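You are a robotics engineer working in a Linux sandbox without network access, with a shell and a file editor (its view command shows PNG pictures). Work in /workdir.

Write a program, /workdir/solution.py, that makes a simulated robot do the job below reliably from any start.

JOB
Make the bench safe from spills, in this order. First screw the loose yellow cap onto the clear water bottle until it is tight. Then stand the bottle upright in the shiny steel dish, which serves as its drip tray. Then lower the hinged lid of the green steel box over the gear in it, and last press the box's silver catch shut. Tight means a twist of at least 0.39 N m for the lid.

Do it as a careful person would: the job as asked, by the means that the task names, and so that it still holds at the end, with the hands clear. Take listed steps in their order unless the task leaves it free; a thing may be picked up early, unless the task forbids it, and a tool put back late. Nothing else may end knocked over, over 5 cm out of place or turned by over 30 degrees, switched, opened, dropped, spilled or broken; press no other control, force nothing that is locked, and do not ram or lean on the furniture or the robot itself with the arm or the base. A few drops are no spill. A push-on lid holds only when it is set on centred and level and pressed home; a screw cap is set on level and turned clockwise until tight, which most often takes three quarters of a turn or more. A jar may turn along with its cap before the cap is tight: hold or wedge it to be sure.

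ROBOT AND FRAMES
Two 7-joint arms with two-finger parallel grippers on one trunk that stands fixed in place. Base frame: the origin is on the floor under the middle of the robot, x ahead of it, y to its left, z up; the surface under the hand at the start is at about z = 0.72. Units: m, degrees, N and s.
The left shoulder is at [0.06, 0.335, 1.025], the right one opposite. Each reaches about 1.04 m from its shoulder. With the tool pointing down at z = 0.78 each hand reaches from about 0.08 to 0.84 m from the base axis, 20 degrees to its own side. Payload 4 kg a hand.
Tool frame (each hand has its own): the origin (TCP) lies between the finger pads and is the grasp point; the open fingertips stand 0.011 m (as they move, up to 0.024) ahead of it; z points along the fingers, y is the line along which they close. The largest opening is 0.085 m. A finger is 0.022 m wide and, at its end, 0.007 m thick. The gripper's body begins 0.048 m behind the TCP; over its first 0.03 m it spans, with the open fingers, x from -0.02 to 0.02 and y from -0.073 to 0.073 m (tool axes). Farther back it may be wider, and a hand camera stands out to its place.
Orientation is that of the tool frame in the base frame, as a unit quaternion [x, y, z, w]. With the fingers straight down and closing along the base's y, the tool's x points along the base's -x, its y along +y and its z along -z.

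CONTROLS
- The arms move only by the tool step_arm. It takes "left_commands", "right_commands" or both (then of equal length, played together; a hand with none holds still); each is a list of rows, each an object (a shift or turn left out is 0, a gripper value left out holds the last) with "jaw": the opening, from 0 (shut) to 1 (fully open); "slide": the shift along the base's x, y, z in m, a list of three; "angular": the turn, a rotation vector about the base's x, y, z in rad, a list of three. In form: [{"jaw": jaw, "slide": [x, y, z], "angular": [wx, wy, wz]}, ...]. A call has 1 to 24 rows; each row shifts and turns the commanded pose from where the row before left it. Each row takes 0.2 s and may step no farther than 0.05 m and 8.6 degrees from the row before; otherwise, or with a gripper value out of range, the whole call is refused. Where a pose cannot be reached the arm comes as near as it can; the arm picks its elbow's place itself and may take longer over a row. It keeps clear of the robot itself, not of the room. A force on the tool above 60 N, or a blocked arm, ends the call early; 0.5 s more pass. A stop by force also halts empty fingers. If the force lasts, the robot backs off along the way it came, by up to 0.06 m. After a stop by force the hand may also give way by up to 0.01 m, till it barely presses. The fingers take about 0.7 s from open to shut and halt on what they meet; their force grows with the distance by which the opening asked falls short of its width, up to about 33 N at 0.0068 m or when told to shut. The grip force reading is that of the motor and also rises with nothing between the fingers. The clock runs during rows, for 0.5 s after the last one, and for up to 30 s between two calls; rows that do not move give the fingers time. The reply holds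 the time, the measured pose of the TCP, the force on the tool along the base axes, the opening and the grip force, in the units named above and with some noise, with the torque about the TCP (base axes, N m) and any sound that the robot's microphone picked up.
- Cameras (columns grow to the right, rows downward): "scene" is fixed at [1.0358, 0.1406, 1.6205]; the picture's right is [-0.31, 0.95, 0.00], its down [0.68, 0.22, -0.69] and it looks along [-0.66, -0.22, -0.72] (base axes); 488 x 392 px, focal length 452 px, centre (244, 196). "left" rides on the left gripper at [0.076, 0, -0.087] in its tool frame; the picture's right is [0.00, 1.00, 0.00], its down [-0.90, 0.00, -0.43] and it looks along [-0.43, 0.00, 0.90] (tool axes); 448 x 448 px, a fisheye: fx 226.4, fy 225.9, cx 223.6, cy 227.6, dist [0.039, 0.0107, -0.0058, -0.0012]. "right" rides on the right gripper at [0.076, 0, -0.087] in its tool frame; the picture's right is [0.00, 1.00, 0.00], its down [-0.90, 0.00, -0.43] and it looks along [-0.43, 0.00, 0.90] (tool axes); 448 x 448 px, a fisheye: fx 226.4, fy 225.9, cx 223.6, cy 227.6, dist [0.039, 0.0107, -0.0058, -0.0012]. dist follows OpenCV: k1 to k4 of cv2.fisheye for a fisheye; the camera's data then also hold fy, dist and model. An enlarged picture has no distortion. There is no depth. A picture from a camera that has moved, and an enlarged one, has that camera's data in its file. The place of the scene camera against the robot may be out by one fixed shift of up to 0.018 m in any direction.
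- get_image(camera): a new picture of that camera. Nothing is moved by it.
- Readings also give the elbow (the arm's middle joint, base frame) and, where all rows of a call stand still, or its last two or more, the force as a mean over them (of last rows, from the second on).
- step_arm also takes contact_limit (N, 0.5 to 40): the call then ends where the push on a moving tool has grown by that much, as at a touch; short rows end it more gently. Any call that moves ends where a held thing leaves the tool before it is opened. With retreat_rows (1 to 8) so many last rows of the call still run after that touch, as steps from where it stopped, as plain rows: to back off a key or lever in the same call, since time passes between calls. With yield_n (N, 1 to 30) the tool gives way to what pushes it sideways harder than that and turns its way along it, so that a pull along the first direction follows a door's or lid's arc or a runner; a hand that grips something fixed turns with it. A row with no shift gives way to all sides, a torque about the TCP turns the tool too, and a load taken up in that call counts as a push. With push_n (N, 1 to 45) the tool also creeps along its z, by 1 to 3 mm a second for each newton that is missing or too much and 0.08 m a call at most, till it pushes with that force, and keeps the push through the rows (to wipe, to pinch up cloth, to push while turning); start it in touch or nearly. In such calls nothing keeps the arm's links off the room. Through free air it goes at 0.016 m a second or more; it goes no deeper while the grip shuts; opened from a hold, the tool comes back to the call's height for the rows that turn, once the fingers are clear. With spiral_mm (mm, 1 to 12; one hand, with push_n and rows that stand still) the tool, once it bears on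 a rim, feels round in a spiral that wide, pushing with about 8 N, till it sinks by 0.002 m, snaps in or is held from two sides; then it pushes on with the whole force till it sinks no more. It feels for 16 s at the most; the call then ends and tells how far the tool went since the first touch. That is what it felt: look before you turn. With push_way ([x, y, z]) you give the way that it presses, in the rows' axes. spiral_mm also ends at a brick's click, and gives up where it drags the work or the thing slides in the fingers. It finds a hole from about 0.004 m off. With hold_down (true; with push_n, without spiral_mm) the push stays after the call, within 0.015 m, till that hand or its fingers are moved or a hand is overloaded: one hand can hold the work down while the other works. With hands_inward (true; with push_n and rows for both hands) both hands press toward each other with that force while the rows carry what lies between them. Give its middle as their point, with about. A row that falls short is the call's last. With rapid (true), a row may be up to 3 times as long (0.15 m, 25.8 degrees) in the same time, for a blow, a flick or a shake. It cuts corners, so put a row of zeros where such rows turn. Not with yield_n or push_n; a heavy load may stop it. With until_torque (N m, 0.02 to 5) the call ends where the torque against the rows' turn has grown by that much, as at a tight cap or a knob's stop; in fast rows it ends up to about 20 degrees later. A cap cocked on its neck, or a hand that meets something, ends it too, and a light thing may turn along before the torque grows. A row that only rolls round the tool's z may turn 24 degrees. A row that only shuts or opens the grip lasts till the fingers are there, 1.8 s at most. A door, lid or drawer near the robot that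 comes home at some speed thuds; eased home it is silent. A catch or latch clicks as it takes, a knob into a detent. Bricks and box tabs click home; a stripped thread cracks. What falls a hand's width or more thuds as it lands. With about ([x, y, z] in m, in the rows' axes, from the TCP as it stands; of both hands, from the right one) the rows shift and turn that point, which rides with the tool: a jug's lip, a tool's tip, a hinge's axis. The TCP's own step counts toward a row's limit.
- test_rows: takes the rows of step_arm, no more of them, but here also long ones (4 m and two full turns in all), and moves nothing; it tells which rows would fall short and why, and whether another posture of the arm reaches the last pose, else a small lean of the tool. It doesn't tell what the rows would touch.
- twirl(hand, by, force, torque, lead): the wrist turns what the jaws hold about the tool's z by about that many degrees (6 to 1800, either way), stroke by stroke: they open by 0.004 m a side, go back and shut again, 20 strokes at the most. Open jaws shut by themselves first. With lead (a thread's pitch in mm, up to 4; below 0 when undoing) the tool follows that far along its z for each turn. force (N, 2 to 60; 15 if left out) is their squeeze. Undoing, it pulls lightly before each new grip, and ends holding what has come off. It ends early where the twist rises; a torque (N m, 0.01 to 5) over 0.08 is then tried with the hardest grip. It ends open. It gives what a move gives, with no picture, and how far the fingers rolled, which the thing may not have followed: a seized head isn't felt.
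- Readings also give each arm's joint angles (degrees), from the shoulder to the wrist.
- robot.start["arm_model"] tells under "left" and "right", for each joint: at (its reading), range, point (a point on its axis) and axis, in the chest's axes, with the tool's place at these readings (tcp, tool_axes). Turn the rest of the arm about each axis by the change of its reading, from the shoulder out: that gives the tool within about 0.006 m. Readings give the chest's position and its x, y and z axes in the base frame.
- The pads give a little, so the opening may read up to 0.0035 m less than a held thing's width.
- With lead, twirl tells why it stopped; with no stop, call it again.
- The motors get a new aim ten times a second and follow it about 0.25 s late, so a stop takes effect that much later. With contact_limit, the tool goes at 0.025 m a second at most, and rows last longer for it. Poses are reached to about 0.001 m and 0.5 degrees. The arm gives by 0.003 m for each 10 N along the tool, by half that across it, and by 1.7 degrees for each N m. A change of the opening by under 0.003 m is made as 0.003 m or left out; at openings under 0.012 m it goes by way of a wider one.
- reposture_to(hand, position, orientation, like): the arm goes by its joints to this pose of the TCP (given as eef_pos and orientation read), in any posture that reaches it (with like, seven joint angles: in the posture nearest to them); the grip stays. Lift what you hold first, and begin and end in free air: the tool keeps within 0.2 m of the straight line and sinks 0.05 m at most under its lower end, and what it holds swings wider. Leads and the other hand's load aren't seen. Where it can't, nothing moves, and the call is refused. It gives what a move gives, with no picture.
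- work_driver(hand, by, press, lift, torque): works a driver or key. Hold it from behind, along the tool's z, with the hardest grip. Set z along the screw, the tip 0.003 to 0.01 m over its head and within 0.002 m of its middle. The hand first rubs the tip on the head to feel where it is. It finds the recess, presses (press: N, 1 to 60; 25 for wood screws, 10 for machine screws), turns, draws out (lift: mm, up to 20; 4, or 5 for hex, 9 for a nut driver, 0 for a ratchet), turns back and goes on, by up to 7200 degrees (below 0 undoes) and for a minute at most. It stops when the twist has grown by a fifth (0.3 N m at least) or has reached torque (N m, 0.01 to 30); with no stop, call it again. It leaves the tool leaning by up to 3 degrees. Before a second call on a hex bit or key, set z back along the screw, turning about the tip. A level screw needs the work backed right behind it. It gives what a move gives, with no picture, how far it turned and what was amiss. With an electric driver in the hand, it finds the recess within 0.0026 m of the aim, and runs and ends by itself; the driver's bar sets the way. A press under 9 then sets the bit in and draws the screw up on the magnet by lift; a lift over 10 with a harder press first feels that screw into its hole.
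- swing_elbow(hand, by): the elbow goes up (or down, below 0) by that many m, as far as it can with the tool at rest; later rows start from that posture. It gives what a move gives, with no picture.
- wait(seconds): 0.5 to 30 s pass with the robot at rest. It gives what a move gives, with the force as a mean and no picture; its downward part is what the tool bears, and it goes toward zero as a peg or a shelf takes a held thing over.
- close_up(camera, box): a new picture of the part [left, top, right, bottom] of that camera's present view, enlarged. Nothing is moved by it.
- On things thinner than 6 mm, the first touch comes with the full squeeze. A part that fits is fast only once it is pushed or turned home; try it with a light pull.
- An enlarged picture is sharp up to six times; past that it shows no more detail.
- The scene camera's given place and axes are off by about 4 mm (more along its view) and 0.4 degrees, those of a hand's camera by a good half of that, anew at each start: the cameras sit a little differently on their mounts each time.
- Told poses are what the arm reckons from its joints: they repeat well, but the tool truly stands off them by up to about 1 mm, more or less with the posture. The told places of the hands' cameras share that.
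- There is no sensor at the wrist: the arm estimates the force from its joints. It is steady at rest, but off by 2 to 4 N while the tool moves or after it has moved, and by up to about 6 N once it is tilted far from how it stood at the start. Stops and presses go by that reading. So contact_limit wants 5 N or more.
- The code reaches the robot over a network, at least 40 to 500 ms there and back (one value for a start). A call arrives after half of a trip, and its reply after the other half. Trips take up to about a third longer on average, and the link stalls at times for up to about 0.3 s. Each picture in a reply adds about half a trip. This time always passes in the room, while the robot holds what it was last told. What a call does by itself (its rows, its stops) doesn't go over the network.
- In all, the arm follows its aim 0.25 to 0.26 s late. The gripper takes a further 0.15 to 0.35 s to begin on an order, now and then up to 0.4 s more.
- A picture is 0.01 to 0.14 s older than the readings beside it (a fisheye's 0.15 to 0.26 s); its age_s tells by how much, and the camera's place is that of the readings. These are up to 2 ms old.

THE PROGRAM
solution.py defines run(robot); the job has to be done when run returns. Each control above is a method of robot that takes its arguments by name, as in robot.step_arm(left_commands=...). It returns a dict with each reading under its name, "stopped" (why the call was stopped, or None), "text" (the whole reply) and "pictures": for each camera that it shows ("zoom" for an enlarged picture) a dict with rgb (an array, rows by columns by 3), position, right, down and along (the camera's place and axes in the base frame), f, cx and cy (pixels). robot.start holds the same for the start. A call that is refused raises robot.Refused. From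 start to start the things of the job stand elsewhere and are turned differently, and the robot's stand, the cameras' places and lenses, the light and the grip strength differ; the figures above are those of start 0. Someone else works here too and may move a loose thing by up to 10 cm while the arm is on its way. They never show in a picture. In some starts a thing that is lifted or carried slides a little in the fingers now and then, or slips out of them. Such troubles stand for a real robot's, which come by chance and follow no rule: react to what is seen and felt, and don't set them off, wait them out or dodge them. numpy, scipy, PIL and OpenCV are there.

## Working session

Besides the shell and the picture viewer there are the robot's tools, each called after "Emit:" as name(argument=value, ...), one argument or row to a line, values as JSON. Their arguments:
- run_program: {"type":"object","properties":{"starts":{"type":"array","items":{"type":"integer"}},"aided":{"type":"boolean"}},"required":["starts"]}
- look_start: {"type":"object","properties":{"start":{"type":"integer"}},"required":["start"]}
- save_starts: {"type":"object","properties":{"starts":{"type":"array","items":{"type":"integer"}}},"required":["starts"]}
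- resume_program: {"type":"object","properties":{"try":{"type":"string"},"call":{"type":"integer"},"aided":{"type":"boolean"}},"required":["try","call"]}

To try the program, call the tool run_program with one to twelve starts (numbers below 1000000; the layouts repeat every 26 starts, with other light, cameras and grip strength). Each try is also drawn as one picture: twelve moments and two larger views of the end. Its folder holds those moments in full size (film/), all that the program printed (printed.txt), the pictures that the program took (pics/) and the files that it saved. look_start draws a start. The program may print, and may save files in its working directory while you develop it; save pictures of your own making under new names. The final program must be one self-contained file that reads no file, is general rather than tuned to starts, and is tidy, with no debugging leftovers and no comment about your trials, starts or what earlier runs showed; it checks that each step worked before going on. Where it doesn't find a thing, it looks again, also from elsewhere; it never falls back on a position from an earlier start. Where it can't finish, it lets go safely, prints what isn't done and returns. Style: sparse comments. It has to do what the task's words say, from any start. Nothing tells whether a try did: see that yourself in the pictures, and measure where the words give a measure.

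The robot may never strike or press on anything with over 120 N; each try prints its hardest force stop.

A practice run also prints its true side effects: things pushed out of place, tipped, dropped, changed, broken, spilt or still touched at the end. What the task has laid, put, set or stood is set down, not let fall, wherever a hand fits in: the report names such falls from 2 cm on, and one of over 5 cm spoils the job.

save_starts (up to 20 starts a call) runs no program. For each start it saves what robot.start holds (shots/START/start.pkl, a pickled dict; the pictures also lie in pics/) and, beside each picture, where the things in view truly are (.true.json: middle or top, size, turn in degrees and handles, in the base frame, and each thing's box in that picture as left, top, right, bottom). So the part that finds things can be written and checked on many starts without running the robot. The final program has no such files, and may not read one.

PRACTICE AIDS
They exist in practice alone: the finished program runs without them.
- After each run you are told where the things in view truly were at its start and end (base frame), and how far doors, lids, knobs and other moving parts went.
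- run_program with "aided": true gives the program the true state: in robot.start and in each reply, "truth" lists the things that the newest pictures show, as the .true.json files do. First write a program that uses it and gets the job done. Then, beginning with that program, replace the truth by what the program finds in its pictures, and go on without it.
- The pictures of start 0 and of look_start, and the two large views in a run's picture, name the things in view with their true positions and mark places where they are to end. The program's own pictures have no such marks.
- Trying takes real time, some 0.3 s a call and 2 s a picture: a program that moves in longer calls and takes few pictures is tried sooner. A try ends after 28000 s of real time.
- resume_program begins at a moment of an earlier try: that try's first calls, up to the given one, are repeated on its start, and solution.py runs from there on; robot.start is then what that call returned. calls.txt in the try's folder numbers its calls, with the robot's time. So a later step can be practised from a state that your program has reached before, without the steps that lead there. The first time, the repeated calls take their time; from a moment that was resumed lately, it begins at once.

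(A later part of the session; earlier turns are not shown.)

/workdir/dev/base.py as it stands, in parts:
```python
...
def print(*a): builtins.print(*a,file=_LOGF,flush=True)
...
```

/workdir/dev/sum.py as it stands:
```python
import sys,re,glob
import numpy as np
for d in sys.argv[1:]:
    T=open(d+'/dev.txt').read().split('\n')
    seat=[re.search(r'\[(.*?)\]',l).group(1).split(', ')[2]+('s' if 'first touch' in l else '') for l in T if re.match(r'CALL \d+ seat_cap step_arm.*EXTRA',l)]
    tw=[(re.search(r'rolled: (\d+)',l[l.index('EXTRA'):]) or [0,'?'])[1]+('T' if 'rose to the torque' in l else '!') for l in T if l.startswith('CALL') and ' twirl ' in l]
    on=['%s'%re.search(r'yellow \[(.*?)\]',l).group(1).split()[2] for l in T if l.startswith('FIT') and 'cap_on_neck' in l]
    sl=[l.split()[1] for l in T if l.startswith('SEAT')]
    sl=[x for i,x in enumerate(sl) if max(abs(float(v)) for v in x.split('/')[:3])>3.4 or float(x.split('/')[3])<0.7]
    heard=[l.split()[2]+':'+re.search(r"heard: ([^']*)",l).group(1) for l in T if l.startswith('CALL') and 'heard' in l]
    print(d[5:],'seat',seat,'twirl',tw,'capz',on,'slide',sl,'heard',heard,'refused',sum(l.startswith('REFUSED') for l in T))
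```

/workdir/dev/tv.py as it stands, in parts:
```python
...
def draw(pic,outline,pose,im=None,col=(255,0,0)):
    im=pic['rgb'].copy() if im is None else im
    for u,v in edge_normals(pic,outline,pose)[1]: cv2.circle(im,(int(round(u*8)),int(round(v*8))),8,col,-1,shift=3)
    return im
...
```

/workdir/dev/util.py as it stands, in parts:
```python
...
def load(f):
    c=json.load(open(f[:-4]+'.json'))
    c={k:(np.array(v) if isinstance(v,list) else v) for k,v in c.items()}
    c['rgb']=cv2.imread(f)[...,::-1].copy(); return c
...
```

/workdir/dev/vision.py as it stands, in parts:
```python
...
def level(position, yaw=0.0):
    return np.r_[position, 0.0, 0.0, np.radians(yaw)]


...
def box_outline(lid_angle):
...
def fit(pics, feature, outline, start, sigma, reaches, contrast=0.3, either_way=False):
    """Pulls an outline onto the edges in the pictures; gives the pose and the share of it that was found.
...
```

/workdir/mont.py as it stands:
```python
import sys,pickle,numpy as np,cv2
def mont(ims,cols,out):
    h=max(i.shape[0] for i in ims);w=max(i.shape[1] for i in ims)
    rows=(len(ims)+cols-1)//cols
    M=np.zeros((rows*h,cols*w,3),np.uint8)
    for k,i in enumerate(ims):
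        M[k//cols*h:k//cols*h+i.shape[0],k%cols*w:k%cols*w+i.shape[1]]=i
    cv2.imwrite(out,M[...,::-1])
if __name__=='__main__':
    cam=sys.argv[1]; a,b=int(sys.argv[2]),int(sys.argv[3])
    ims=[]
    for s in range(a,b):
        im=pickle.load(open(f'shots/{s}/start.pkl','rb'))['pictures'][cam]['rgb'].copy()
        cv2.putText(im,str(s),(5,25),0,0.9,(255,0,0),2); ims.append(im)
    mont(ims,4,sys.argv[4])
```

```bash
cd /workdir && cat dev/vision.py
```

```text
"""Cap the water bottle, stand it in the steel dish, then shut and latch the green box."""
import cv2
import numpy as np
from scipy.optimize import least_squares
from scipy.spatial.transform import Rotation as Rot

TABLE = 0.72
UP = np.array([0.0, 0.0, 1.0])

# Sizes of the things; heights are above their own foot.
CAP_R, CAP_H = 0.016, 0.013
CAP_PROFILE = [(0.0159, -0.0065), (0.0155, 0.0038), (0.0145, 0.006)]
RING_R, RING_H, RING_Z = 0.0157, 0.005, 0.1995
BOTTLE_R, LABEL_Z = 0.032, (0.0645, 0.1125)
GRIP_Z = 0.115
CAP_TIGHT, CAP_SEATED, CAP_ON_RIM = 0.0105, 0.0135, 0.020   # the cap's middle above the neck ring
DISH_R, DISH_H, DISH_FLOOR = 0.074, 0.042, 0.014
# The box's frame lies in the middle of its hinge, with x pointing to the back.
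BOX_H, BOX_DEPTH, BOX_HALF = 0.070, 0.161, 0.117
LID_OPEN, TAB_REACH, TAB_END = 105.0, 0.175, 0.084
CATCH_X = -0.169

GRID_STEP = 0.002
GRID = np.stack(np.meshgrid(np.arange(0.24, 1.0, GRID_STEP), np.arange(-0.64, 0.5, GRID_STEP),
                            indexing="ij"), -1)


def unit(v):
    return v / (np.linalg.norm(v, axis=-1, keepdims=True) + 1e-12)


def at_height(p, z):
    return np.array([p[0], p[1], z])


def about_z(degrees):
    return Rot.from_euler("z", degrees, degrees=True)


def placed(pose, points):
    """Points of a thing in the base frame; a pose is a position followed by a rotation vector."""
    return pose[:3] + Rot.from_rotvec(pose[3:]).apply(points)


def level(position, yaw=0.0):
    return np.r_[position, 0.0, 0.0, np.radians(yaw)]


# ---------------------------------------------------------------- pictures

def project(pic, points):
    d = np.asarray(points, float) - pic["position"]
    x, y, z = d @ pic["right"], d @ pic["down"], d @ pic["along"]
    if pic.get("model") == "fisheye":
        r = np.hypot(x, y) + 1e-12
        t = np.minimum(np.arctan2(r, z), 1.5)
        scale = t * np.polyval([*pic["dist"][::-1], 1.0], t * t) / r
    else:
        scale = 1.0 / np.maximum(z, 1e-3)
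    return np.stack([pic["cx"] + pic["f"] * x * scale, pic["cy"] + pic.get("fy", pic["f"]) * y * scale], -1)


def on_plane(pic, point, z):
    """Where the line of sight through a point meets the height z."""
    sight = point - pic["position"]
    return pic["position"] + sight * (z - pic["position"][2]) / sight[2]


def inside(pic, uv, margin=2):
    h, w = pic["rgb"].shape[:2]
    ok = (uv[..., 0] > margin) & (uv[..., 0] < w - margin) & (uv[..., 1] > margin) & (uv[..., 1] < h - margin)
    if pic.get("model") == "fisheye":
        ok &= np.hypot(uv[..., 0] - pic["cx"], uv[..., 1] - pic["cy"]) < 1.12 * pic["f"] - margin
    return ok


def sample(image, uv):
    uv = uv.astype(np.float32)
    return cv2.remap(image, uv[..., 0], uv[..., 1], cv2.INTER_LINEAR, borderMode=cv2.BORDER_REPLICATE)


def channels(pic):
    return cv2.split(cv2.GaussianBlur(pic["rgb"].astype(np.float32), (0, 0), 0.6))


def yellow(pic):
    r, g, b = channels(pic)
    return np.clip((np.minimum(r, 1.3 * g) - b - 2 * np.maximum(g - r, 0)) / (r + 30) / 0.55, 0, 1.2)


def label(pic):
    """Green, filled in from the first to the last of it in each column."""
    r, g, b = channels(pic)
    green = np.clip(cv2.blur((g - np.maximum(r, 0.3 * r + 0.7 * b)) / (g + 30), (7, 1)) / 0.1 - 0.3, 0, 1)
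    return np.minimum(np.maximum.accumulate(green), np.maximum.accumulate(green[::-1])[::-1])


def olive(pic):
    r, g, b = channels(pic)
    tint = np.clip((g - b - 2 * np.maximum(r - g, 0) - np.maximum(g - 1.5 * r, 0)) / (g + 12) / 0.25, 0, 1)
    return tint * np.clip((230 - g) / 50, 0, 1)


def not_olive(pic):
    return 1 - olive(pic)


def warmth(pic):
    r, g, b = channels(pic)
    return (r - b) / (r + b + 30)


def brightness(pic):
    return np.log(sum(channels(pic)) / 3 + 20)


# ---------------------------------------------------------------- searching the bench

def top_view(pic, image, z):
    """The image laid onto the plane at height z, and where it has data."""
    uv = project(pic, np.dstack([GRID, np.full(GRID.shape[:2], z)]))
    return sample(image, uv), inside(pic, uv)


def band_mean(image, inner, outer, bearing=0.0, spread=np.pi):
    n = int(outer / GRID_STEP) + 1
    i, j = np.mgrid[-n:n + 1, -n:n + 1] * GRID_STEP
    r = np.hypot(i, j)
    sector = np.cos(np.arctan2(j, i) - bearing) >= np.cos(spread)
    kernel = ((r >= inner) & (r <= outer) & sector).astype(np.float32)
    return cv2.filter2D(image.astype(np.float32), -1, kernel / kernel.sum())


def cap_score(pic, z):
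    y, seen = top_view(pic, np.minimum(yellow(pic), 1), z)
    y *= seen
    sectors = np.sort([band_mean(y, 0.004, 0.015, k * np.pi / 4, np.pi / 8) for k in range(8)], 0)
    return (sectors[:3].mean(0) - 1.5 * band_mean(y, 0.027, 0.035)).clip(0)


def ring_score(pic):
    y, seen = top_view(pic, np.sqrt(np.clip(yellow(pic) - 0.1, 0, 0.6)), TABLE + RING_Z)
    y *= seen
    sectors = np.sort([band_mean(y, 0.011, 0.017, k * np.pi / 4, np.pi / 8) for k in range(8)], 0)
    return (sectors[1:4].mean(0) - 0.4 * band_mean(y, 0, 0.005) - 0.7 * band_mean(y, 0.025, 0.031)).clip(0)


def dish_score(pic):
    """A round rim of the right size about a floor that is neither bluer nor much darker than the mat."""
    image, seen = top_view(pic, brightness(pic), TABLE + DISH_H)
    gx, gy = np.gradient(cv2.GaussianBlur(image, (0, 0), 1.0))
    weight = seen / (gx * gx + gy * gy + 0.04 ** 2)
    n = int(DISH_R / GRID_STEP) + 4
    i, j = np.mgrid[-n:n + 1, -n:n + 1]
    band = np.abs(np.hypot(i, j) * GRID_STEP - DISH_R) < 0.004
    angle = 2 * np.arctan2(j, i)
    rim = sum(cv2.filter2D((part * weight).astype(np.float32), -1, (wave * band / band.sum()).astype(np.float32))
              for part, wave in ((gx * gx - gy * gy, np.cos(angle)), (2 * gx * gy, np.sin(angle))))
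    tint, _ = top_view(pic, np.clip(warmth(pic), -0.15, 0.1), TABLE + DISH_H * 0.7)
    warmer, lighter = (band_mean(v, 0, 0.06) - band_mean(v, 0.085, 0.1) for v in (tint, image))
    return rim.clip(0) * np.clip(1 + warmer / 0.025, 0, 1) * np.clip(2 + lighter / 0.2, 0, 1)


def bare_mat(pic):
    """Where the bench shows nothing but its grey mat."""
    smooth = cv2.GaussianBlur(pic["rgb"].astype(np.float32), (0, 0), 2)
    colour, seen = top_view(pic, np.log(smooth + 15), TABLE)
    off = colour - np.median(colour[seen], 0)
    return seen & (np.ptp(off, axis=-1) < 0.12) & (np.abs(off.mean(-1)) < 0.5)


def peaks(score, z, least, near=None, within=0.14, count=3):
    """The best places of a score over the bench."""
    score = score.copy()
    if near is not None:
        score[np.linalg.norm(GRID - near[:2], axis=-1) > within] = 0
    found = []
    while len(found) < count and score.max() > least:
        xy = GRID[np.unravel_index(score.argmax(), score.shape)]
        found.append(at_height(xy, z))
        score[np.linalg.norm(GRID - xy, axis=-1) < 0.03] = 0
    return found


# ---------------------------------------------------------------- outlines
# An outline gives, for an eye in the thing's own frame, edge points with their directions along and outward.

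def circle(radius, z, angles, axial):
    radial = np.c_[np.cos(angles), np.sin(angles), 0 * angles]
    return np.stack([radius * radial + z * UP, np.cross(UP, radial), radial + axial * UP], 1)


def line(a, b, outward, count=14):
    a, b = np.array(a, float), np.array(b, float)
    return np.array([[a + s * (b - a), unit(b - a), outward] for s in np.linspace(0.05, 0.95, count)])


def round_thing(profile, sector=(0, 180)):
    """The silhouette of a turned shape, given by (radius, height) from the bottom up; sector counts from the eye."""
    profile = np.array(profile)
    walls = np.r_[[[0, -1]], unit(np.diff(profile, axis=0)[:, ::-1] * [1, -1]), [[0, 1]]]
    off = np.radians(np.arange(sector[0] + 2.5, sector[1], 5))
    off = np.r_[-off, off]

    def outline(eye):
        bearing, away = np.arctan2(eye[1], eye[0]), np.hypot(eye[0], eye[1])
        parts = []
        for (r, z), below, above in zip(profile, walls, walls[1:]):
            if z > profile[0, 1] or eye[2] > z:
                sight = np.c_[away * np.cos(off) - r, np.full(len(off), eye[2] - z)]
                radial, axial = below + above
                parts.append(circle(r, z, bearing + off[(sight @ below > 0) != (sight @ above > 0)], axial / radial))
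        if away > 2 * abs(eye[2]):
            (r, low), (_, high) = profile[0], profile[-1]
            for a in bearing + np.arccos(min(1.0, r / away)) * np.array([-1, 1]):
                out = np.array([np.cos(a), np.sin(a), 0])
                parts.append(line(r * out + low * UP, r * out + high * UP, out, 5))
        return np.concatenate(parts)
    return outline


cap_outline = round_thing(CAP_PROFILE)
cap_top_outline = round_thing(CAP_PROFILE, sector=(85, 180))
capped_outline = round_thing([(RING_R, -CAP_TIGHT - RING_H / 2), *CAP_PROFILE[1:]])
ring_outline = round_thing([(RING_R, -RING_H / 2), (RING_R, RING_H / 2)], sector=(0, 105))


def label_outline(eye):
    """The label's green borders, about the place where the bottle is gripped."""
    angles = np.arctan2(eye[1], eye[0]) + np.radians(np.arange(-60, 61, 4))
    parts = [circle(BOTTLE_R, z - GRIP_Z, angles, 0) for z in LABEL_Z]
    parts[0][:, 2], parts[1][:, 2] = -UP, UP
    return np.concatenate(parts)


def dish_outline(eye):
    return circle(DISH_R, 0.0, np.radians(np.arange(0, 360, 4)), 0)


def box_outline(lid_angle):
    def outline(eye):
        t = np.radians(lid_angle)
        e = np.array([-np.cos(t), 0, np.sin(t)])
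        side, back = np.array([0.0, 1, 0]), np.array([1.0, 0, 0])
        shut = lid_angle < 1
        top = 0.003 * UP if shut else 0 * UP
        front = -BOX_DEPTH * back + (top if eye[0] > -BOX_DEPTH else -BOX_H * UP)
        parts = [line(front - BOX_HALF * side, front + BOX_HALF * side, -back, 24)]
        for s in (-1, 1):
            edge = s * BOX_HALF * side + (top if s * eye[1] < BOX_HALF else -BOX_H * UP)
            parts.append(line(edge, edge - BOX_DEPTH * back, s * side))
            if not shut:
                parts.append(line(s * BOX_HALF * side, s * BOX_HALF * side + BOX_DEPTH * e, s * side))
        if shut:
            parts.append(line(top - 0.002 * back - BOX_HALF * side, top - 0.002 * back + BOX_HALF * side, back))
        else:
            parts.append(line(0.1625 * e - BOX_HALF * side, 0.1625 * e + 0.035 * side, e, 20))
        return np.concatenate(parts)
    return outline


def tongue_outline(eye):
    """The part of the shut catch that lies over the lid, about the catch's pivot."""
    sides = [line((0.0095, w, 0), (0.0175, w, 0), (0, np.sign(w), 0), 10) for w in (-0.005, 0.005)]
    return np.concatenate([*sides, line((0.021, -0.002, 0), (0.021, 0.002, 0), (1, 0, 0), 4)])


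def edge_normals(pic, outline, pose):
    turn = Rot.from_rotvec(pose[3:])
    edges = outline(turn.inv().apply(pic["position"] - pose[:3]))
    points = placed(pose, edges[:, 0])
    uv = project(pic, points)
    along = unit(project(pic, points + 1e-4 * turn.apply(edges[:, 1])) - uv)
    normal = along[:, ::-1] * [1, -1]
    normal *= np.sign(np.sum(normal * (project(pic, points + 1e-4 * turn.apply(edges[:, 2])) - uv), 1))[:, None]
    nudged = project(pic, points + 1e-4 * unit(np.cross(points - pic["position"], turn.apply(edges[:, 1]))))
    scale = np.abs(np.sum((nudged - uv) * normal, 1)) / 1e-4
    keep = inside(pic, uv, 5)
    return edges[keep, 0], uv[keep], along[keep], normal[keep], scale[keep], len(edges)


def fit(pics, feature, outline, start, sigma, reaches, contrast=0.3, either_way=False):
    """Pulls an outline onto the edges in the pictures; gives the pose and the share of it that was found.

    sigma tells how far the pose may be off in the thing's own axes, reaches how far to search in each round."""
    images = [feature(pic) for pic in pics]
    sigma = np.array(sigma, float)
    free = np.flatnonzero(sigma)
    steps = np.linspace(-1.25, 1.25, 51)
    x, share = np.zeros(len(free)), 0.0

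    def pose_of(x):
        change = np.zeros(6)
        change[free] = x * sigma[free]
        return np.r_[placed(start, change[:3]), (Rot.from_rotvec(start[3:]) * Rot.from_rotvec(change[3:])).as_rotvec()]

    for reach in reaches:
        found, total = [], 0
        for pic, image in zip(pics, images):
            points, uv, along, normal, scale, count = edge_normals(pic, outline, pose_of(x))
            total += count
            if len(points) == 0:
                continue
            span = np.maximum(reach * scale, 3.0)[:, None]
            track = uv[:, None] + (span * steps)[..., None] * normal[:, None]
            profile = np.mean([sample(image, track + k * 0.2 * span[..., None] * along[:, None])
                               for k in (-1, -0.5, 0, 0.5, 1)], 0)
            drop = profile[:, :-10] - profile[:, 10:]
            slope = sum(profile[:, 5 - k:46 - k] - profile[:, 5 + k:46 + k] for k in range(1, 6))
            if either_way:
                drop, slope = np.abs(drop), np.abs(slope)
            best = (slope * (1 - 0.3 * steps[5:-5] ** 2)).argmax(1)
            weight = np.clip(drop[np.arange(len(best)), best] / contrast - 0.5, 0, 1)
            target = uv + span * steps[5 + best][:, None] * normal
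            found.append((pic, points, normal / (0.15 * span), target, weight))
        if not found:
            return pose_of(x), 0.0
        weights = np.concatenate([f[4] for f in found])

        def misses(x):
            return np.concatenate([np.sum((project(pic, placed(pose_of(x), points)) - target) * normal, 1)
                                   for pic, points, normal, target, _ in found])

        def residuals(x):
            r = misses(x)
            return np.r_[0.4 * weights * np.sign(r) * np.sqrt(np.log1p(r * r)), x]

        x = least_squares(residuals, x, max_nfev=30).x
        share = np.sum((weights > 0.4) & (np.abs(misses(x)) < 2)) / total
    return pose_of(x), share


def looks_hollow(pic, cap):
    """Whether a cap that lies flat is dark inside its rim all round, as it is with the open side up."""
    angles = np.radians(np.arange(0, 360, 10))
    rings = np.array([circle(r, CAP_H / 2, angles, 0)[:, 0] for r in np.arange(0.004, 0.0161, 0.0005)])
    shade = sample(channels(pic)[0], project(pic, cap + rings))
    return np.mean(shade[:-8].min(0) < 0.72 * shade[-8:].max(0)) > 0.7


def search_box(pics, lid_angle):
    """A rough pose of the box: where its outline has olive inside and none outside."""
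    images = [cv2.GaussianBlur(olive(pic), (0, 0), 1.5) for pic in pics]
    mass = sum(band_mean(np.multiply(*top_view(pic, image, TABLE + BOX_H)), 0, 0.13)
               for pic, image in zip(pics, images))
    middle = GRID[np.unravel_index(mass.argmax(), mass.shape)]
    shifts = np.mgrid[-0.14:0.141:0.01, -0.12:0.121:0.01, 0:1].reshape(3, -1).T
    best = (-np.inf, None)
    for yaw in range(-45, 46, 5):
        guess = level(at_height(middle, TABLE + BOX_H), yaw)
        score = 0
        for pic, image in zip(pics, images):
            edges = box_outline(lid_angle)(about_z(-yaw).apply(pic["position"] - guess[:3]))
            for way in (-1, 1):
                uv = project(pic, placed(guess, edges[:, 0] + way * 0.01 * edges[:, 2]) + shifts[:, None])
                score = score - way * (sample(image, uv) * inside(pic, uv)).mean(1)
        if score.max() > best[0]:
            best = (score.max(), level(guess[:3] + shifts[score.argmax()], yaw))
    return best[1]
```

```bash
cd /workdir && sed -n 92,150p runs/029_start134/dev.txt | cut -c1-220; grep -h check_box runs/02[689]_start*/dev.txt | sed 's/.*d \[//' | tr '\n' ';' | cut -c1-5000
```

```text
CALL 127 release_bottle step_arm right t 159.5 [0.4851, -0.2296, 0.8498] w 0.0852 F [-1.8, 0.2, 0.5] j [-52, 76, -65, 94, 7, 58, -78] 
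CALL 128 back_off_bottle step_arm right t 161.3 [0.5036, -0.3278, 0.8904] w 0.0852 F [-2.2, 1.0, 0.6] j [-58, 74, -66, 81, 6, 76, -75] 
FIT bottle_stands/measure_top 69 yellow [ 0.483  -0.2239  0.9468] d [-1.   6.1  2.8] rot [0. 0. 0.] q 0.77
CALL 131 stand_in_dish step_arm right t 163.3 [0.5033, -0.328, 1.0501] w 0.0852 F [-1.6, 0.1, -0.2] j [-58, 61, -73, 74, -2, 88, -84] 
CALL 132 lower_lid step_arm left t 164.7 [0.5008, -0.0002, 1.1597] w 0.0428 F [1.5, -0.7, 0.2] j [21, 27, -36, 57, 22, 88, 152] 
CALL 133 view_box step_arm left t 168.5 [0.4383, 0.3713, 1.0295] w 0.0428 F [1.8, -0.3, -0.3] j [-13, 11, -8, 97, 2, 72, 95] 
CALL 135 view_box step_arm left t 174.0 [0.4386, 0.2196, 1.0301] w 0.0428 F [0.8, 0.4, -0.4] j [22, 13, 8, 95, -2, 72, -104] 
FIT view_box/measure_box 71 olive [0.5228 0.2999 0.79  ] d [6.8 1.9 0. ] rot [0.  0.  0.1] q 0.56
FIT view_box/measure_box 71 olive [0.5224 0.299  0.79  ] d [6.4 1.  0. ] rot [0.  0.  0.2] q 0.68
CALL 137 lower_lid step_arm left t 177.6 [0.5665, 0.3933, 1.0274] w 0.0428 F [0.1, -1.5, -0.6] j [-5, 29, 14, 73, -17, 81, -73] 
FIT check_box_in_place/measure_box 72 olive [0.5237 0.3081 0.79  ] d [1.3 9.  0. ] rot [ 0.   0.  -0.2] q 0.62
PRINT Trying to lower the box's lid: the box is no longer where it stood
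CALL 139 free_left step_arm left t 179.6 [0.5663, 0.3947, 1.079] w 0.0428 F [0.6, -0.5, 0.2] j [-2, 28, 15, 64, -12, 89, -77] 
CALL 140 free_left step_arm left t 181.0 [0.5668, 0.3951, 1.0792] w 0.0852 F [0.3, 0.1, 0.0] j [-2, 28, 15, 64, -12, 89, -77] 
CALL 141 free_right step_arm right t 181.8 [0.5028, -0.3277, 1.0804] w 0.0852 F [-1.7, 0.5, -1.0] j [-58, 58, -74, 71, -4, 91, -86] 
CALL 142 lower_lid step_arm left t 183.4 [0.5667, 0.3951, 1.0793] w 0.0432 F [0.0, 0.5, -0.1] j [-2, 28, 15, 64, -12, 89, -77] 
CALL 143 view_box step_arm left t 185.2 [0.441, 0.2224, 1.0297] w 0.0432 F [1.4, 0.0, 0.3] j [23, 13, 10, 95, -2, 72, -103] 
CALL 145 view_box step_arm left t 191.4 [0.4411, 0.3741, 1.0297] w 0.0432 F [1.4, -0.7, -1.3] j [-13, 12, -8, 96, 1, 72, 95] 
FIT view_box/measure_box 74 olive [0.522  0.3001 0.79  ] d [6.  0.1 0. ] rot [0.  0.  0.3] q 0.55
FIT view_box/measure_box 74 olive [0.5225 0.2984 0.79  ] d [ 6.5 -1.6  0. ] rot [0.  0.  0.2] q 0.65
CALL 147 lower_lid step_arm left t 197.9 [0.5614, 0.3928, 1.0274] w 0.0432 F [-0.3, -1.2, -0.4] j [0, 30, 24, 72, -21, 84, -62] 
CALL 148 lower_lid step_arm left t 198.7 [0.5667, 0.3938, 1.0274] w 0.0432 F [-0.1, 0.4, -0.6] j [1, 30, 25, 73, -23, 83, -68] 
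FIT check_box_in_place/measure_box 75 olive [0.5237 0.3081 0.79  ] d [1.2 9.7 0. ] rot [ 0.   0.  -0.2] q 0.59
PRINT Trying to lower the box's lid: the box is no longer where it stood
CALL 150 free_left step_arm left t 199.9 [0.5663, 0.394, 1.0797] w 0.0432 F [0.1, -1.3, 0.2] j [5, 29, 27, 64, -17, 91, -73] 
CALL 151 free_left step_arm left t 201.4 [0.5664, 0.3937, 1.0796] w 0.0852 F [0.0, -1.3, 0.3] j [5, 29, 27, 64, -17, 91, -73] 
CALL 152 lower_lid step_arm left t 202.8 [0.5664, 0.3937, 1.0797] w 0.0432 F [-0.1, -1.4, 0.3] j [5, 29, 27, 64, -17, 91, -73] 
CALL 153 view_box step_arm left t 204.8 [0.4418, 0.2216, 1.0308] w 0.0432 F [-0.3, -0.5, 0.6] j [33, 14, 22, 95, -5, 73, -100] 
CALL 155 view_box step_arm left t 210.4 [0.4426, 0.3737, 1.03] w 0.0432 F [0.3, -1.8, 0.1] j [-1, 12, 6, 97, -1, 72, 98] 
FIT view_box/measure_box 77 olive [0.5232 0.2997 0.79  ] d [7.2 1.7 0. ] rot [ 0.   0.  -0.1] q 0.56
FIT view_box/measure_box 77 olive [0.5229 0.3009 0.79  ] d [-3.1  2.9  0. ] rot [ 0.   0.  -0.2] q 0.68
CALL 157 lower_lid step_arm left t 216.8 [0.562, 0.3959, 1.0277] w 0.0432 F [-0.3, -0.4, -0.4] j [8, 32, 38, 73, -28, 86, -56] 
CALL 158 lower_lid step_arm left t 217.7 [0.5671, 0.3954, 1.0276] w 0.0432 F [-0.6, -0.3, 0.6] j [9, 32, 40, 73, -29, 85, -63] 
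FIT check_box_in_place/measure_box 78 olive [0.5236 0.3074 0.79  ] d [0.7 6.5 0. ] rot [0.  0.  0.1] q 0.59
CALL 160 lower_lid step_arm left t 223.3 [0.5691, 0.3894, 0.9822] w 0.0432 F [-0.6, -0.1, 0.2] j [10, 34, 40, 79, -31, 78, -60] 
CALL 161 lower_lid step_arm left t 225.3 [0.5698, 0.3874, 0.9681] w 0.0432 F [0.1, 0.0, 0.5] j [10, 34, 39, 81, -32, 76, -59] 
CALL 162 lower_lid step_arm left t 226.8 [0.5698, 0.3873, 0.9691] w 0.0224 F [0.8, -0.5, 0.5] j [10, 34, 39, 81, -32, 76, -59] 
CALL 163 lower_lid step_arm left t 232.2 [0.3869, 0.3861, 0.9054] w 0.0224 F [-0.8, -2.1, -0.1] j [-29, 36, 23, 114, -48, 81, 32] 
CALL 164 lower_lid step_arm left t 234.2 [0.3574, 0.3853, 0.8579] w 0.0224 F [-0.7, -1.8, 0.4] j [-38, 44, 17, 117, -48, 76, 61] 
CALL 165 lower_lid step_arm left t 237.4 [0.3454, 0.3855, 0.8181] w 0.0224 F [0.7, -1.3, -0.2] j [-43, 49, 12, 118, -48, 71, 80] 
CALL 166 lower_lid step_arm left t 242.8 [0.3435, 0.3854, 0.8009] w 0.0224 F [0.3, -1.1, 0.8] j [-44, 52, 10, 118, -48, 68, 88] 
CALL 167 lower_lid step_arm left t 244.1 [0.3434, 0.3854, 0.801] w 0.0432 F [-0.4, -1.7, 0.9] j [-44, 51, 10, 118, -48, 68, 88] 
CALL 168 lower_lid step_arm left t 245.3 [0.3136, 0.385, 0.801] w 0.0432 F [0.3, -1.3, 0.6] j [-47, 51, 12, 122, -47, 67, 93] 
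CALL 169 view_box step_arm left t 247.3 [0.313, 0.3847, 1.0304] w 0.0432 F [0.0, -1.8, -0.2] j [-44, 19, 15, 114, -36, 95, 65] 
CALL 170 view_box step_arm left t 251.9 [0.443, 0.2254, 1.0295] w 0.0432 F [0.1, 1.6, -0.2] j [-8, 16, -30, 93, 9, 73, -114] 
CALL 172 view_box step_arm left t 257.3 [0.443, 0.3772, 1.0306] w 0.0432 F [1.2, -1.0, 0.0] j [-55, 27, -71, 94, 26, 78, 70] 
FIT view_box/measure_box 80 olive [0.5222 0.3021 0.79  ] d [ 2.2 -1.9  0. ] rot [ 0.   0.  -0.1] q 0.65
FIT view_box/measure_box 80 olive [0.5217 0.2997 0.79  ] d [ 1.7 -4.3  0. ] rot [ 0.   0.  -0.5] q 0.34
CALL 174 shut_catch step_arm left t 259.6 [0.4429, 0.3768, 1.0306] w 0.0 F [1.1, -1.1, 0.1] j [-55, 27, -71, 94, 26, 78, 70] 
CALL 175 shut_catch step_arm left t 262.0 [0.3734, 0.268, 0.8971] w 0.0 F [-0.2, 0.3, -0.7] j [-37, 27, -64, 121, 32, 51, 44] 
FIT check_box_in_place/measure_box 81 olive [0.5222 0.2972 0.79  ] d [-0.1 -4.9  0. ] rot [ 0.   0.  -0.3] q 0.52
CALL 177 shut_catch step_arm left t 263.2 [0.3736, 0.2671, 0.8297] w 0.0 F [0.5, -0.9, 0.7] j [-27, 34, -52, 126, 43, 40, 34] 
CALL 178 shut_catch step_arm left t 265.7 [0.3741, 0.2667, 0.8171] w 0.0 F [0.8, 0.9, 0.8] j [-25, 35, -50, 127, 45, 38, 32] EXTRA ["stopped in row 9 (left hand): the force on the tool changed by as much as was asked; th
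CALL 179 shut_catch step_arm left t 266.5 [0.3736, 0.2675, 0.8484] w 0.0 F [0.5, -0.2, -1.4] j [-29, 32, -55, 125, 39, 43, 38] 
CALL 180 shut_catch step_arm left t 267.5 [0.3334, 0.284, 0.8482] w 0.0 F [1.5, -0.5, -0.4] j [-34, 28, -57, 132, 38, 39, 39] 
CALL 181 shut_catch step_arm left t 271.2 [0.3334, 0.2838, 0.8184] w 0.0 F [0.4, 0.2, -0.3] j [-28, 31, -50, 134, 45, 33, 33] 
CALL 182 shut_catch step_arm left t 276.6 [0.3691, 0.2888, 0.8179] w 0.0 F [-1.3, -4.0, 0.3] j [-14, 27, -27, 128, 24, 30, -24] 
CALL 183 shut_catch step_arm left t 277.9 [0.3722, 0.2915, 0.8186] w 0.0 F [0.1, -4.3, 0.2] j [-12, 26, -24, 128, 21, 29, -32] 
CALL 184 shut_catch step_arm left t 279.6 [0.3713, 0.2923, 0.8582] w 0.0 F [0.5, -0.2, -1.0] j [-15, 21, -28, 126, 16, 37, -27] 
1.4 2.9 0. ] rot [ 0.   0.  -0.4] q 0.89;-0.4 -2.6  0. ] rot [ 0.   0.  -0.2] q 0.56;2.3 4.1 0. ] rot [ 0.   0.  -0.2] q 0.64;-0.4 -3.   0. ] rot [0. 0. 0.] q 0.58;3.4 4.3 0. ] rot [ 0.   0.  -0.8] q 0.76; 1.2 -5.4  0. ] rot [ 0.   0.  -0.4] q 0.52;1.7 6.9 0. ] rot [ 0.   0.  -0.6] q 0.81; 0.5 -4.1  0. ] rot [ 0.   0.  -0.2] q 0.53;1.4 2.9 0. ] rot [ 0.   0.  -0.2] q 0.82;-0.1 -3.4  0. ] rot [ 0.   0.  -0.5] q 0.52;3.  4.5 0. ] rot [0.  0.  0.1] q 0.81; 0.2 -2.6  0. ] rot [0. 0. 0.] q 0.53;1.9 3.3 0. ] rot [ 0.   0.  -0.6] q 0.90;-0.3 -2.2  0. ] rot [ 0.   0.  -0.1] q 0.50;1.1 4.7 0. ] rot [ 0.   0.  -0.3] q 0.79; 0.1 -3.3  0. ] rot [ 0.   0.  -0.1] q 0.56;1.4 6.8 0. ] rot [ 0.   0.  -0.2] q 0.67; 0.9 -4.4  0. ] rot [ 0.   0.  -0.3] q 0.59;2.6 2.9 0. ] rot [ 0.   0.  -0.8] q 0.87;-0.5 -2.8  0. ] rot [ 0.   0.  -0.2] q 0.58;1.9 2.9 0. ] rot [ 0.   0.  -0.3] q 0.83;-0.6 -2.3  0. ] rot [ 0.   0.  -0.3] q 0.58;1.3 5.  0. ] rot [ 0.   0.  -0.4] q 0.81;-0.  -4.9  0. ] rot [ 0.   0.  -0.5] q 0.45;0.8 4.  0. ] rot [ 0.   0.  -0.4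] q 0.62; 0.2 -0.9  0. ] rot [ 0.   0.  -0.2] q 0.56;0.4 5.8 0. ] rot [0.  0.  0.1] q 0.66;-0.8 -3.   0. ] rot [ 0.   0.  -0.3] q 0.58;0.3 4.5 0. ] rot [0.  0.  0.1] q 0.76; 0.5 -4.3  0. ] rot [ 0.   0.  -0.2] q 0.53;1.2 3.9 0. ] rot [ 0.   0.  -0.4] q 0.83; 0.1 -2.   0. ] rot [ 0.   0.  -0.1] q 0.59;3.5 4.3 0. ] rot [0.  0.  0.1] q 0.50;-0.3 -2.3  0. ] rot [ 0.   0.  -0.2] q 0.61;2.2 4.1 0. ] rot [ 0.   0.  -0.5] q 0.70;-0.4 -3.9  0. ] rot [ 0.   0.  -0.1] q 0.58;1.2 5.2 0. ] rot [0.  0.  0.2] q 0.59;-0.3 -3.9  0. ] rot [ 0.  0. -0.] q 0.58;2.5 0.5 0. ] rot [ 0.   0.  -0.7] q 0.77;-0.2 -2.8  0. ] rot [ 0.   0.  -0.1] q 0.55;1.6 6.3 0. ] rot [ 0.   0.  -0.5] q 0.87;-0.3 -3.6  0. ] rot [ 0.   0.  -0.1] q 0.53;1.2 2.6 0. ] rot [ 0.   0.  -0.2] q 0.77; 0.  -2.2  0. ] rot [ 0.   0.  -0.1] q 0.55;0.9 4.6 0. ] rot [ 0.   0.  -0.8] q 0.93; 0.2 -5.1  0. ] rot [ 0.  0. -0.] q 0.52;0.2 6.1 0. ] rot [ 0.   0.  -0.3] q 0.73; 0.5 -2.5  0. ] rot [ 0.  0. -0.] q 0.52;1.7 4.2 0. ] rot [ 0.  0. -0.] q 0.83;-0.5 -3.2  0. ] rot [ 0.   0.  -0.1] q 0.52;0.9 5.5 0. ] rot [ 0.   0.  -0.4] q 0.70; 0.1 -4.3  0. ] rot [0. 0. 0.] q 0.53;1.8 4.  0. ] rot [ 0.   0.  -0.2] q 0.86;-0.2 -4.5  0. ] rot [ 0.   0.  -0.3] q 0.55;0.3 3.5 0. ] rot [ 0.   0.  -0.3] q 0.66; 1.3 -4.1  0. ] rot [ 0.   0.  -0.2] q 0.55;0.  7.8 0. ] rot [ 0.   0.  -0.1] q 0.63;-0.9 -6.4  0. ] rot [ 0.   0.  -0.2] q 0.52;1.  5.3 0. ] rot [ 0.   0.  -0.6] q 0.88;-0.3 -3.3  0. ] rot [ 0.   0.  -0.3] q 0.52;1.7 1.5 0. ] rot [ 0.   0.  -0.8] q 0.77;-0.7 -2.3  0. ] rot [ 0.   0.  -0.2] q 0.53;-0.1  4.9  0. ] rot [ 0.   0.  -0.1] q 0.68; 0.4 -2.2  0. ] rot [ 0.   0.  -0.2] q 0.56;1.3 9.  0. ] rot [ 0.   0.  -0.2] q 0.62;1.2 9.7 0. ] rot [ 0.   0.  -0.2] q 0.59;0.7 6.5 0. ] rot [0.  0.  0.1] q 0.59;-0.1 -4.9  0. ] rot [ 0.   0.  -0.3] q 0.52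;2.4 1.5 0. ] rot [ 0.  0. -1.] q 0.77;-0.4 -2.   0. ] rot [ 0.   0.  -0.1] q 0.52;
```

```bash
cd /workdir && ls runs/029_start134 runs/029_start134/pics | head -40; python3 dev/sum.py runs/029_* | cut -c1-260 | head -120; cat dev/v.py; cat dev/tv.py | head -60
```

```text
runs/029_start134:
calls.txt
dev.txt
film
film.png
log.pkl
pics
printed.txt
solution.py

runs/029_start134/pics:
000_left.json
000_left.png
000_right.json
000_right.png
000_scene.json
000_scene.png
005_left.json
005_left.png
006_zoom.json
006_zoom.png
007_zoom.json
007_zoom.png
009_right.json
009_right.png
012_left.json
012_left.png
015_right.json
015_right.png
019_right.json
019_right.png
020_zoom.json
020_zoom.png
025_right.json
025_right.png
026_zoom.json
026_zoom.png
028_right.json
028_right.png
029_zoom.json
029_start124 seat ['0.9497'] twirl ['261T'] capz ['0.9337', '0.931'] slide [] heard [] refused 0
029_start125 seat ['0.9514'] twirl ['262T'] capz ['0.933', '0.9298'] slide ['4/-0/-0/0.87'] heard [] refused 0
029_start126 seat ['0.9507'] twirl ['261T'] capz ['0.9328', '0.9304'] slide [] heard [] refused 0
029_start127 seat ['0.9505'] twirl ['232T'] capz ['0.9334', '0.9302'] slide [] heard [] refused 0
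029_start128 seat ['0.9512'] twirl ['232T'] capz ['0.9332', '0.9302'] slide [] heard [] refused 0
029_start129 seat ['0.9513'] twirl ['282T'] capz ['0.9332', '0.9296'] slide ['14/-5/-0/0.94', '14/-5/-0/0.95', '15/-4/0/0.90', '14/-4/0/0.92', '14/-4/-0/0.89', '14/-4/-0/0.89', '14/-4/-0/0.90', '14/-4/-0/0.92'] heard [] refused 0
029_start130 seat ['0.951'] twirl ['232T'] capz ['0.9336', '0.9306'] slide ['4/-0/-0/0.90'] heard [] refused 0
029_start131 seat ['0.9505'] twirl ['232T'] capz ['0.9331', '0.9298'] slide [] heard [] refused 0
029_start132 seat ['0.9573', '0.9509s'] twirl ['262T'] capz ['0.9321', '0.9299'] slide [] heard [] refused 0
029_start133 seat ['0.9511'] twirl ['232T'] capz ['0.9334', '0.9301'] slide ['15/0/0/0.92', '17/-0/0/0.89', '24/-4/0/0.90', '24/-4/0/0.90', '24/-4/-0/0.92', '24/-4/0/0.92', '24/-4/-0/0.92'] heard [] refused 0
029_start134 seat ['0.9505'] twirl ['252T'] capz ['0.9322', '0.9289'] slide [] heard [] refused 0
029_start135 seat ['0.9505'] twirl ['232T'] capz ['0.9333', '0.9296'] slide [] heard [] refused 0
import sys,pickle,cv2,numpy as np
sys.path.insert(0,'/workdir')
from mont import mont
# usage: v.py out cols dir idx,idx,...  [dir idx...]
out,cols=sys.argv[1],int(sys.argv[2]); ims=[]
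a=sys.argv[3:]
for d,ix in zip(a[::2],a[1::2]):
    L=pickle.load(open(d+'/log.pkl','rb'))
    for i in ix.split(','):
        e=L[int(i)]; im=cv2.resize(e['pic']['rgb'],(448,448)); cv2.putText(im,d.split('start')[-1]+' #'+i+' '+e['tag'][-34:],(5,18),0,0.5,(255,0,0),2); ims.append(im)
mont(ims,cols,out)
import sys,glob,pickle,time
sys.path.insert(0,'/workdir/dev'); sys.path.insert(0,'/workdir')
from vision import *
from mont import mont
np.set_printoptions(precision=1,suppress=True,linewidth=200)
DIRS=sorted(glob.glob('/workdir/runs/017_*'))+['/workdir/runs/016_start1']
def logs(dirs=None):
    for d in dirs or DIRS:
        yield d.split('start')[-1],pickle.load(open(d+'/log.pkl','rb'))
def get(L,tag,k=-1):
    e=[e for e in L if e['tag']==tag]; return e[k] if e else None
def C(e,n): return np.array(e['truth'][n]['centre'])
def draw(pic,outline,pose,im=None,col=(255,0,0)):
    im=pic['rgb'].copy() if im is None else im
    for u,v in edge_normals(pic,outline,pose)[1]: cv2.circle(im,(int(round(u*8)),int(round(v*8))),8,col,-1,shift=3)
    return im
def calib(L):
    Q=[];R=[]
    for tag in ['ring180','ring0']:
        e=get(L,tag+'_zoom',0); P=at_height(C(e,'water bottle'),TABLE+RING_Z)
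        p,q=fit([e['pic']],yellow,ring_outline,level(P),[.01,.01,.01,0,0,0],[0.007,0.004,0.002,0.0012]); Q.append(p[:3]); R.append(Rot.from_quat(e['pose'][1]))
    neck=at_height(np.mean(Q,0),TABLE+RING_Z)
    return np.mean([r.inv().apply(neck-q) for r,q in zip(R,Q)],0),neck-P
def cp(e,t): return dict(e['pic'],position=e['pic']['position']+Rot.from_quat(e['pose'][1]).apply(t))
```

```bash
cd /workdir/dev && cat > t134.py <<'EOF'
from tv import *
L=pickle.load(open('../runs/029_start134/log.pkl','rb'))
print(L[71].keys())
ims=[]
for i in (70,71,72,81):
    e=L[i]
    pose={70:[0.5224,0.299,0.79],71:[0.5224,0.299,0.79],72:[0.5224,0.299,0.79],81:[0.5222,0.3021,0.79]}[i]
    print(i,e['tag'],{k:v for k,v in e.items() if k not in('pic','truth')}.keys())
EOF
python3 t134.py; cat logger.py | head -70
```

```text
dict_keys(['tag', 'cam', 'pic', 'truth', 'fresh', 'pose', 't', 'call'])
70 view_box dict_keys(['tag', 'cam', 'fresh', 'pose', 't', 'call'])
71 view_box dict_keys(['tag', 'cam', 'fresh', 'pose', 't', 'call'])
72 check_box_in_place dict_keys(['tag', 'cam', 'fresh', 'pose', 't', 'call'])
81 check_box_in_place dict_keys(['tag', 'cam', 'fresh', 'pose', 't', 'call'])


import pickle, sys, traceback
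_run, _fit, _LOG, _F = run, fit, [], open('dev.txt','w')
def _say(*a): print(*a,file=_F,flush=True)
_Q=[]
def _where():
    f=sys._getframe(); names=[]
    while f:
        if type(f.f_locals.get('self')).__name__=='Job': names.append(f.f_code.co_name)
        f=f.f_back
    return '/'.join(names[::-1][1:] or names)
def fit(pics,feature,outline,start,sigma,reaches,**k):
    p,q=_fit(pics,feature,outline,start,sigma,reaches,**k)
    global _Q; _Q=(_Q+[q])[-3:]
    if feature is not label: _say('FIT',_where(),len(_LOG)-1,feature.__name__,np.round(p[:3],4),'d',np.round((p[:3]-start[:3])*1000,1),'rot',np.round(np.degrees((Rot.from_rotvec(start[3:]).inv()*Rot.from_rotvec(p[3:])).as_rotvec()),1),'q %.2f'%q)
    return p,q
_bih=Job.bottle_in_hand
def _bottle_in_hand(self,**k):
    try: f,a=_bih(self,**k)
    except Setback: _say('SEAT 99/0/0/%.2f'%max(_Q),len(_LOG)-1); raise
    up=self.right.rot*tool(0,HOLD_PITCH).inv(); r=np.degrees((up.inv()*a).as_rotvec())
    _say('SEAT %.0f/%.0f/%.0f/%.2f'%((a.inv().apply(self.right.pos-f)[2]-GRIP_Z)*1000,r[1],r[0],max(_Q)),len(_LOG)-1,np.round(f,4),'tilt %.1f'%np.degrees(np.arccos(a.apply(UP)[2])))
    return f,a
Job.bottle_in_hand=_bottle_in_hand
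class _Proxy:
    def __init__(s,r): s.r=r; s.start=r.start; s.Refused=r.Refused; s.last=r.start; s.T={}; s.shown={}; s.n=0; s.tr(r.start)
    def tr(s,o):
        T={t['name']:t for t in o.get('truth') or []}; s.T.update(T)
        for n,t in T.items():
            if n in('water bottle','lid','steel parts dish','green steel battery box','battery box lid','battery box catch'):
                v=np.r_[np.array(t['centre'])*1000,t.get('tilt',t.get('now'))]
                if n not in s.shown or np.abs(v-s.shown[n]).max()>1.2: s.shown[n]=v; _say('TRUE',n,v.round(1).tolist())
        return list(T)
    def __getattr__(s,name):
        def f(**k):
            s.n+=1
            try: o=getattr(s.r,name)(**k)
            except s.Refused as e: _say('REFUSED',s.n,name,e); raise
            if 'left_eef_pos' in o:
                s.last=o; h=k.get('hand') or ('left' if 'left_commands' in k else 'right')
                ex=[l for l in o['text'].split('\n') if not l.startswith(('t:','left_','right_','chest','truth')) and 'joints allow' not in l]
                _say('CALL',s.n,_where(),name,h,'t',o['t'],o[h+'_eef_pos'],'w',o[h+'_width'],'F',o[h+'_ft_force'],'j',np.round(o[h+'_joint angles']).astype(int).tolist(),('EXTRA %s'%ex) if ex else '')
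            else:
                fresh=s.tr(o); c=k['camera']
                _LOG.append(dict(tag=_where()+('_zoom' if name=='close_up' else ''),cam=c,pic=o['pictures']['zoom' if name=='close_up' else c],truth=dict(s.T),fresh=fresh,pose=(s.last[c+'_eef_pos'],s.last[c+'_orientation']) if c!='scene' else None,t=s.last['t'],call=s.n))
            return o
        return f
def run(robot):
    import builtins
    globals()['print']=lambda *a,**k:(builtins.print(*a,**k),None if k else builtins.print('PRINT',*a,file=_F,flush=True))
    try: _run(_Proxy(robot))
    finally: pickle.dump(_LOG,open('log.pkl','wb'))
```

```bash
cd /workdir/dev && cat > t134.py <<'EOF'
from tv import *
L=pickle.load(open('../runs/029_start134/log.pkl','rb'))
ims=[]
for i,p,a in ((70,[0.5224,0.299,0.79],105),(71,[0.5224,0.299,0.79],105),(72,[0.5224,0.299,0.79],105),(79,[0.5222,0.3021,0.79],0),(80,[0.5222,0.3021,0.79],0),(81,[0.5222,0.3021,0.79],0)):
    e=L[i]
    pic={k:np.asarray(v) if isinstance(v,list) else v for k,v in e['pic'].items()}
    pose,q=fit([pic],olive,box_outline(a),level(p,0),[0.02,0.02,0,0,0,0.1],[0.02,0.012,0.007])
    print(i,pose[:3]*1000,np.degrees(pose[5]),q)
    ims.append(cv2.resize(draw(pic,box_outline(a),np.r_[p,0,0,pose[5]]),(600,600)))
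mont(ims,3,'/workdir/dev/o.png')
EOF
python3 t134.py; python3 - <<'EOF'
import json,glob
for f in sorted(glob.glob('/workdir/shots/4/*.true.json')+glob.glob('/workdir/shots/4/pics/*.true.json')):
    for t in json.load(open(f)):
        if 'box' in t['name']: print(f[-25:],{k:v for k,v in t.items() if k!='box'})
    break
EOF
```

```text
70 [524.3 298.6 790. ] -0.31699535619046 0.59
71 [520.9 302.7 790. ] -0.47609673588952256 0.82
72 [525.6 304.9 790. ] 0.1377851165958309 0.48
79 [520.9 302.7 790. ] -0.2790638507321441 0.8181818181818182
80 [524.9 297.9 790. ] -0.3986639449863999 0.7878787878787878
81 [523.3 297.1 790. ] -0.5189878340543036 0.5Traceback (most recent call last):
  File "<stdin>", line 4, in <module>
TypeError: string indices must be integers, not 'str'
```

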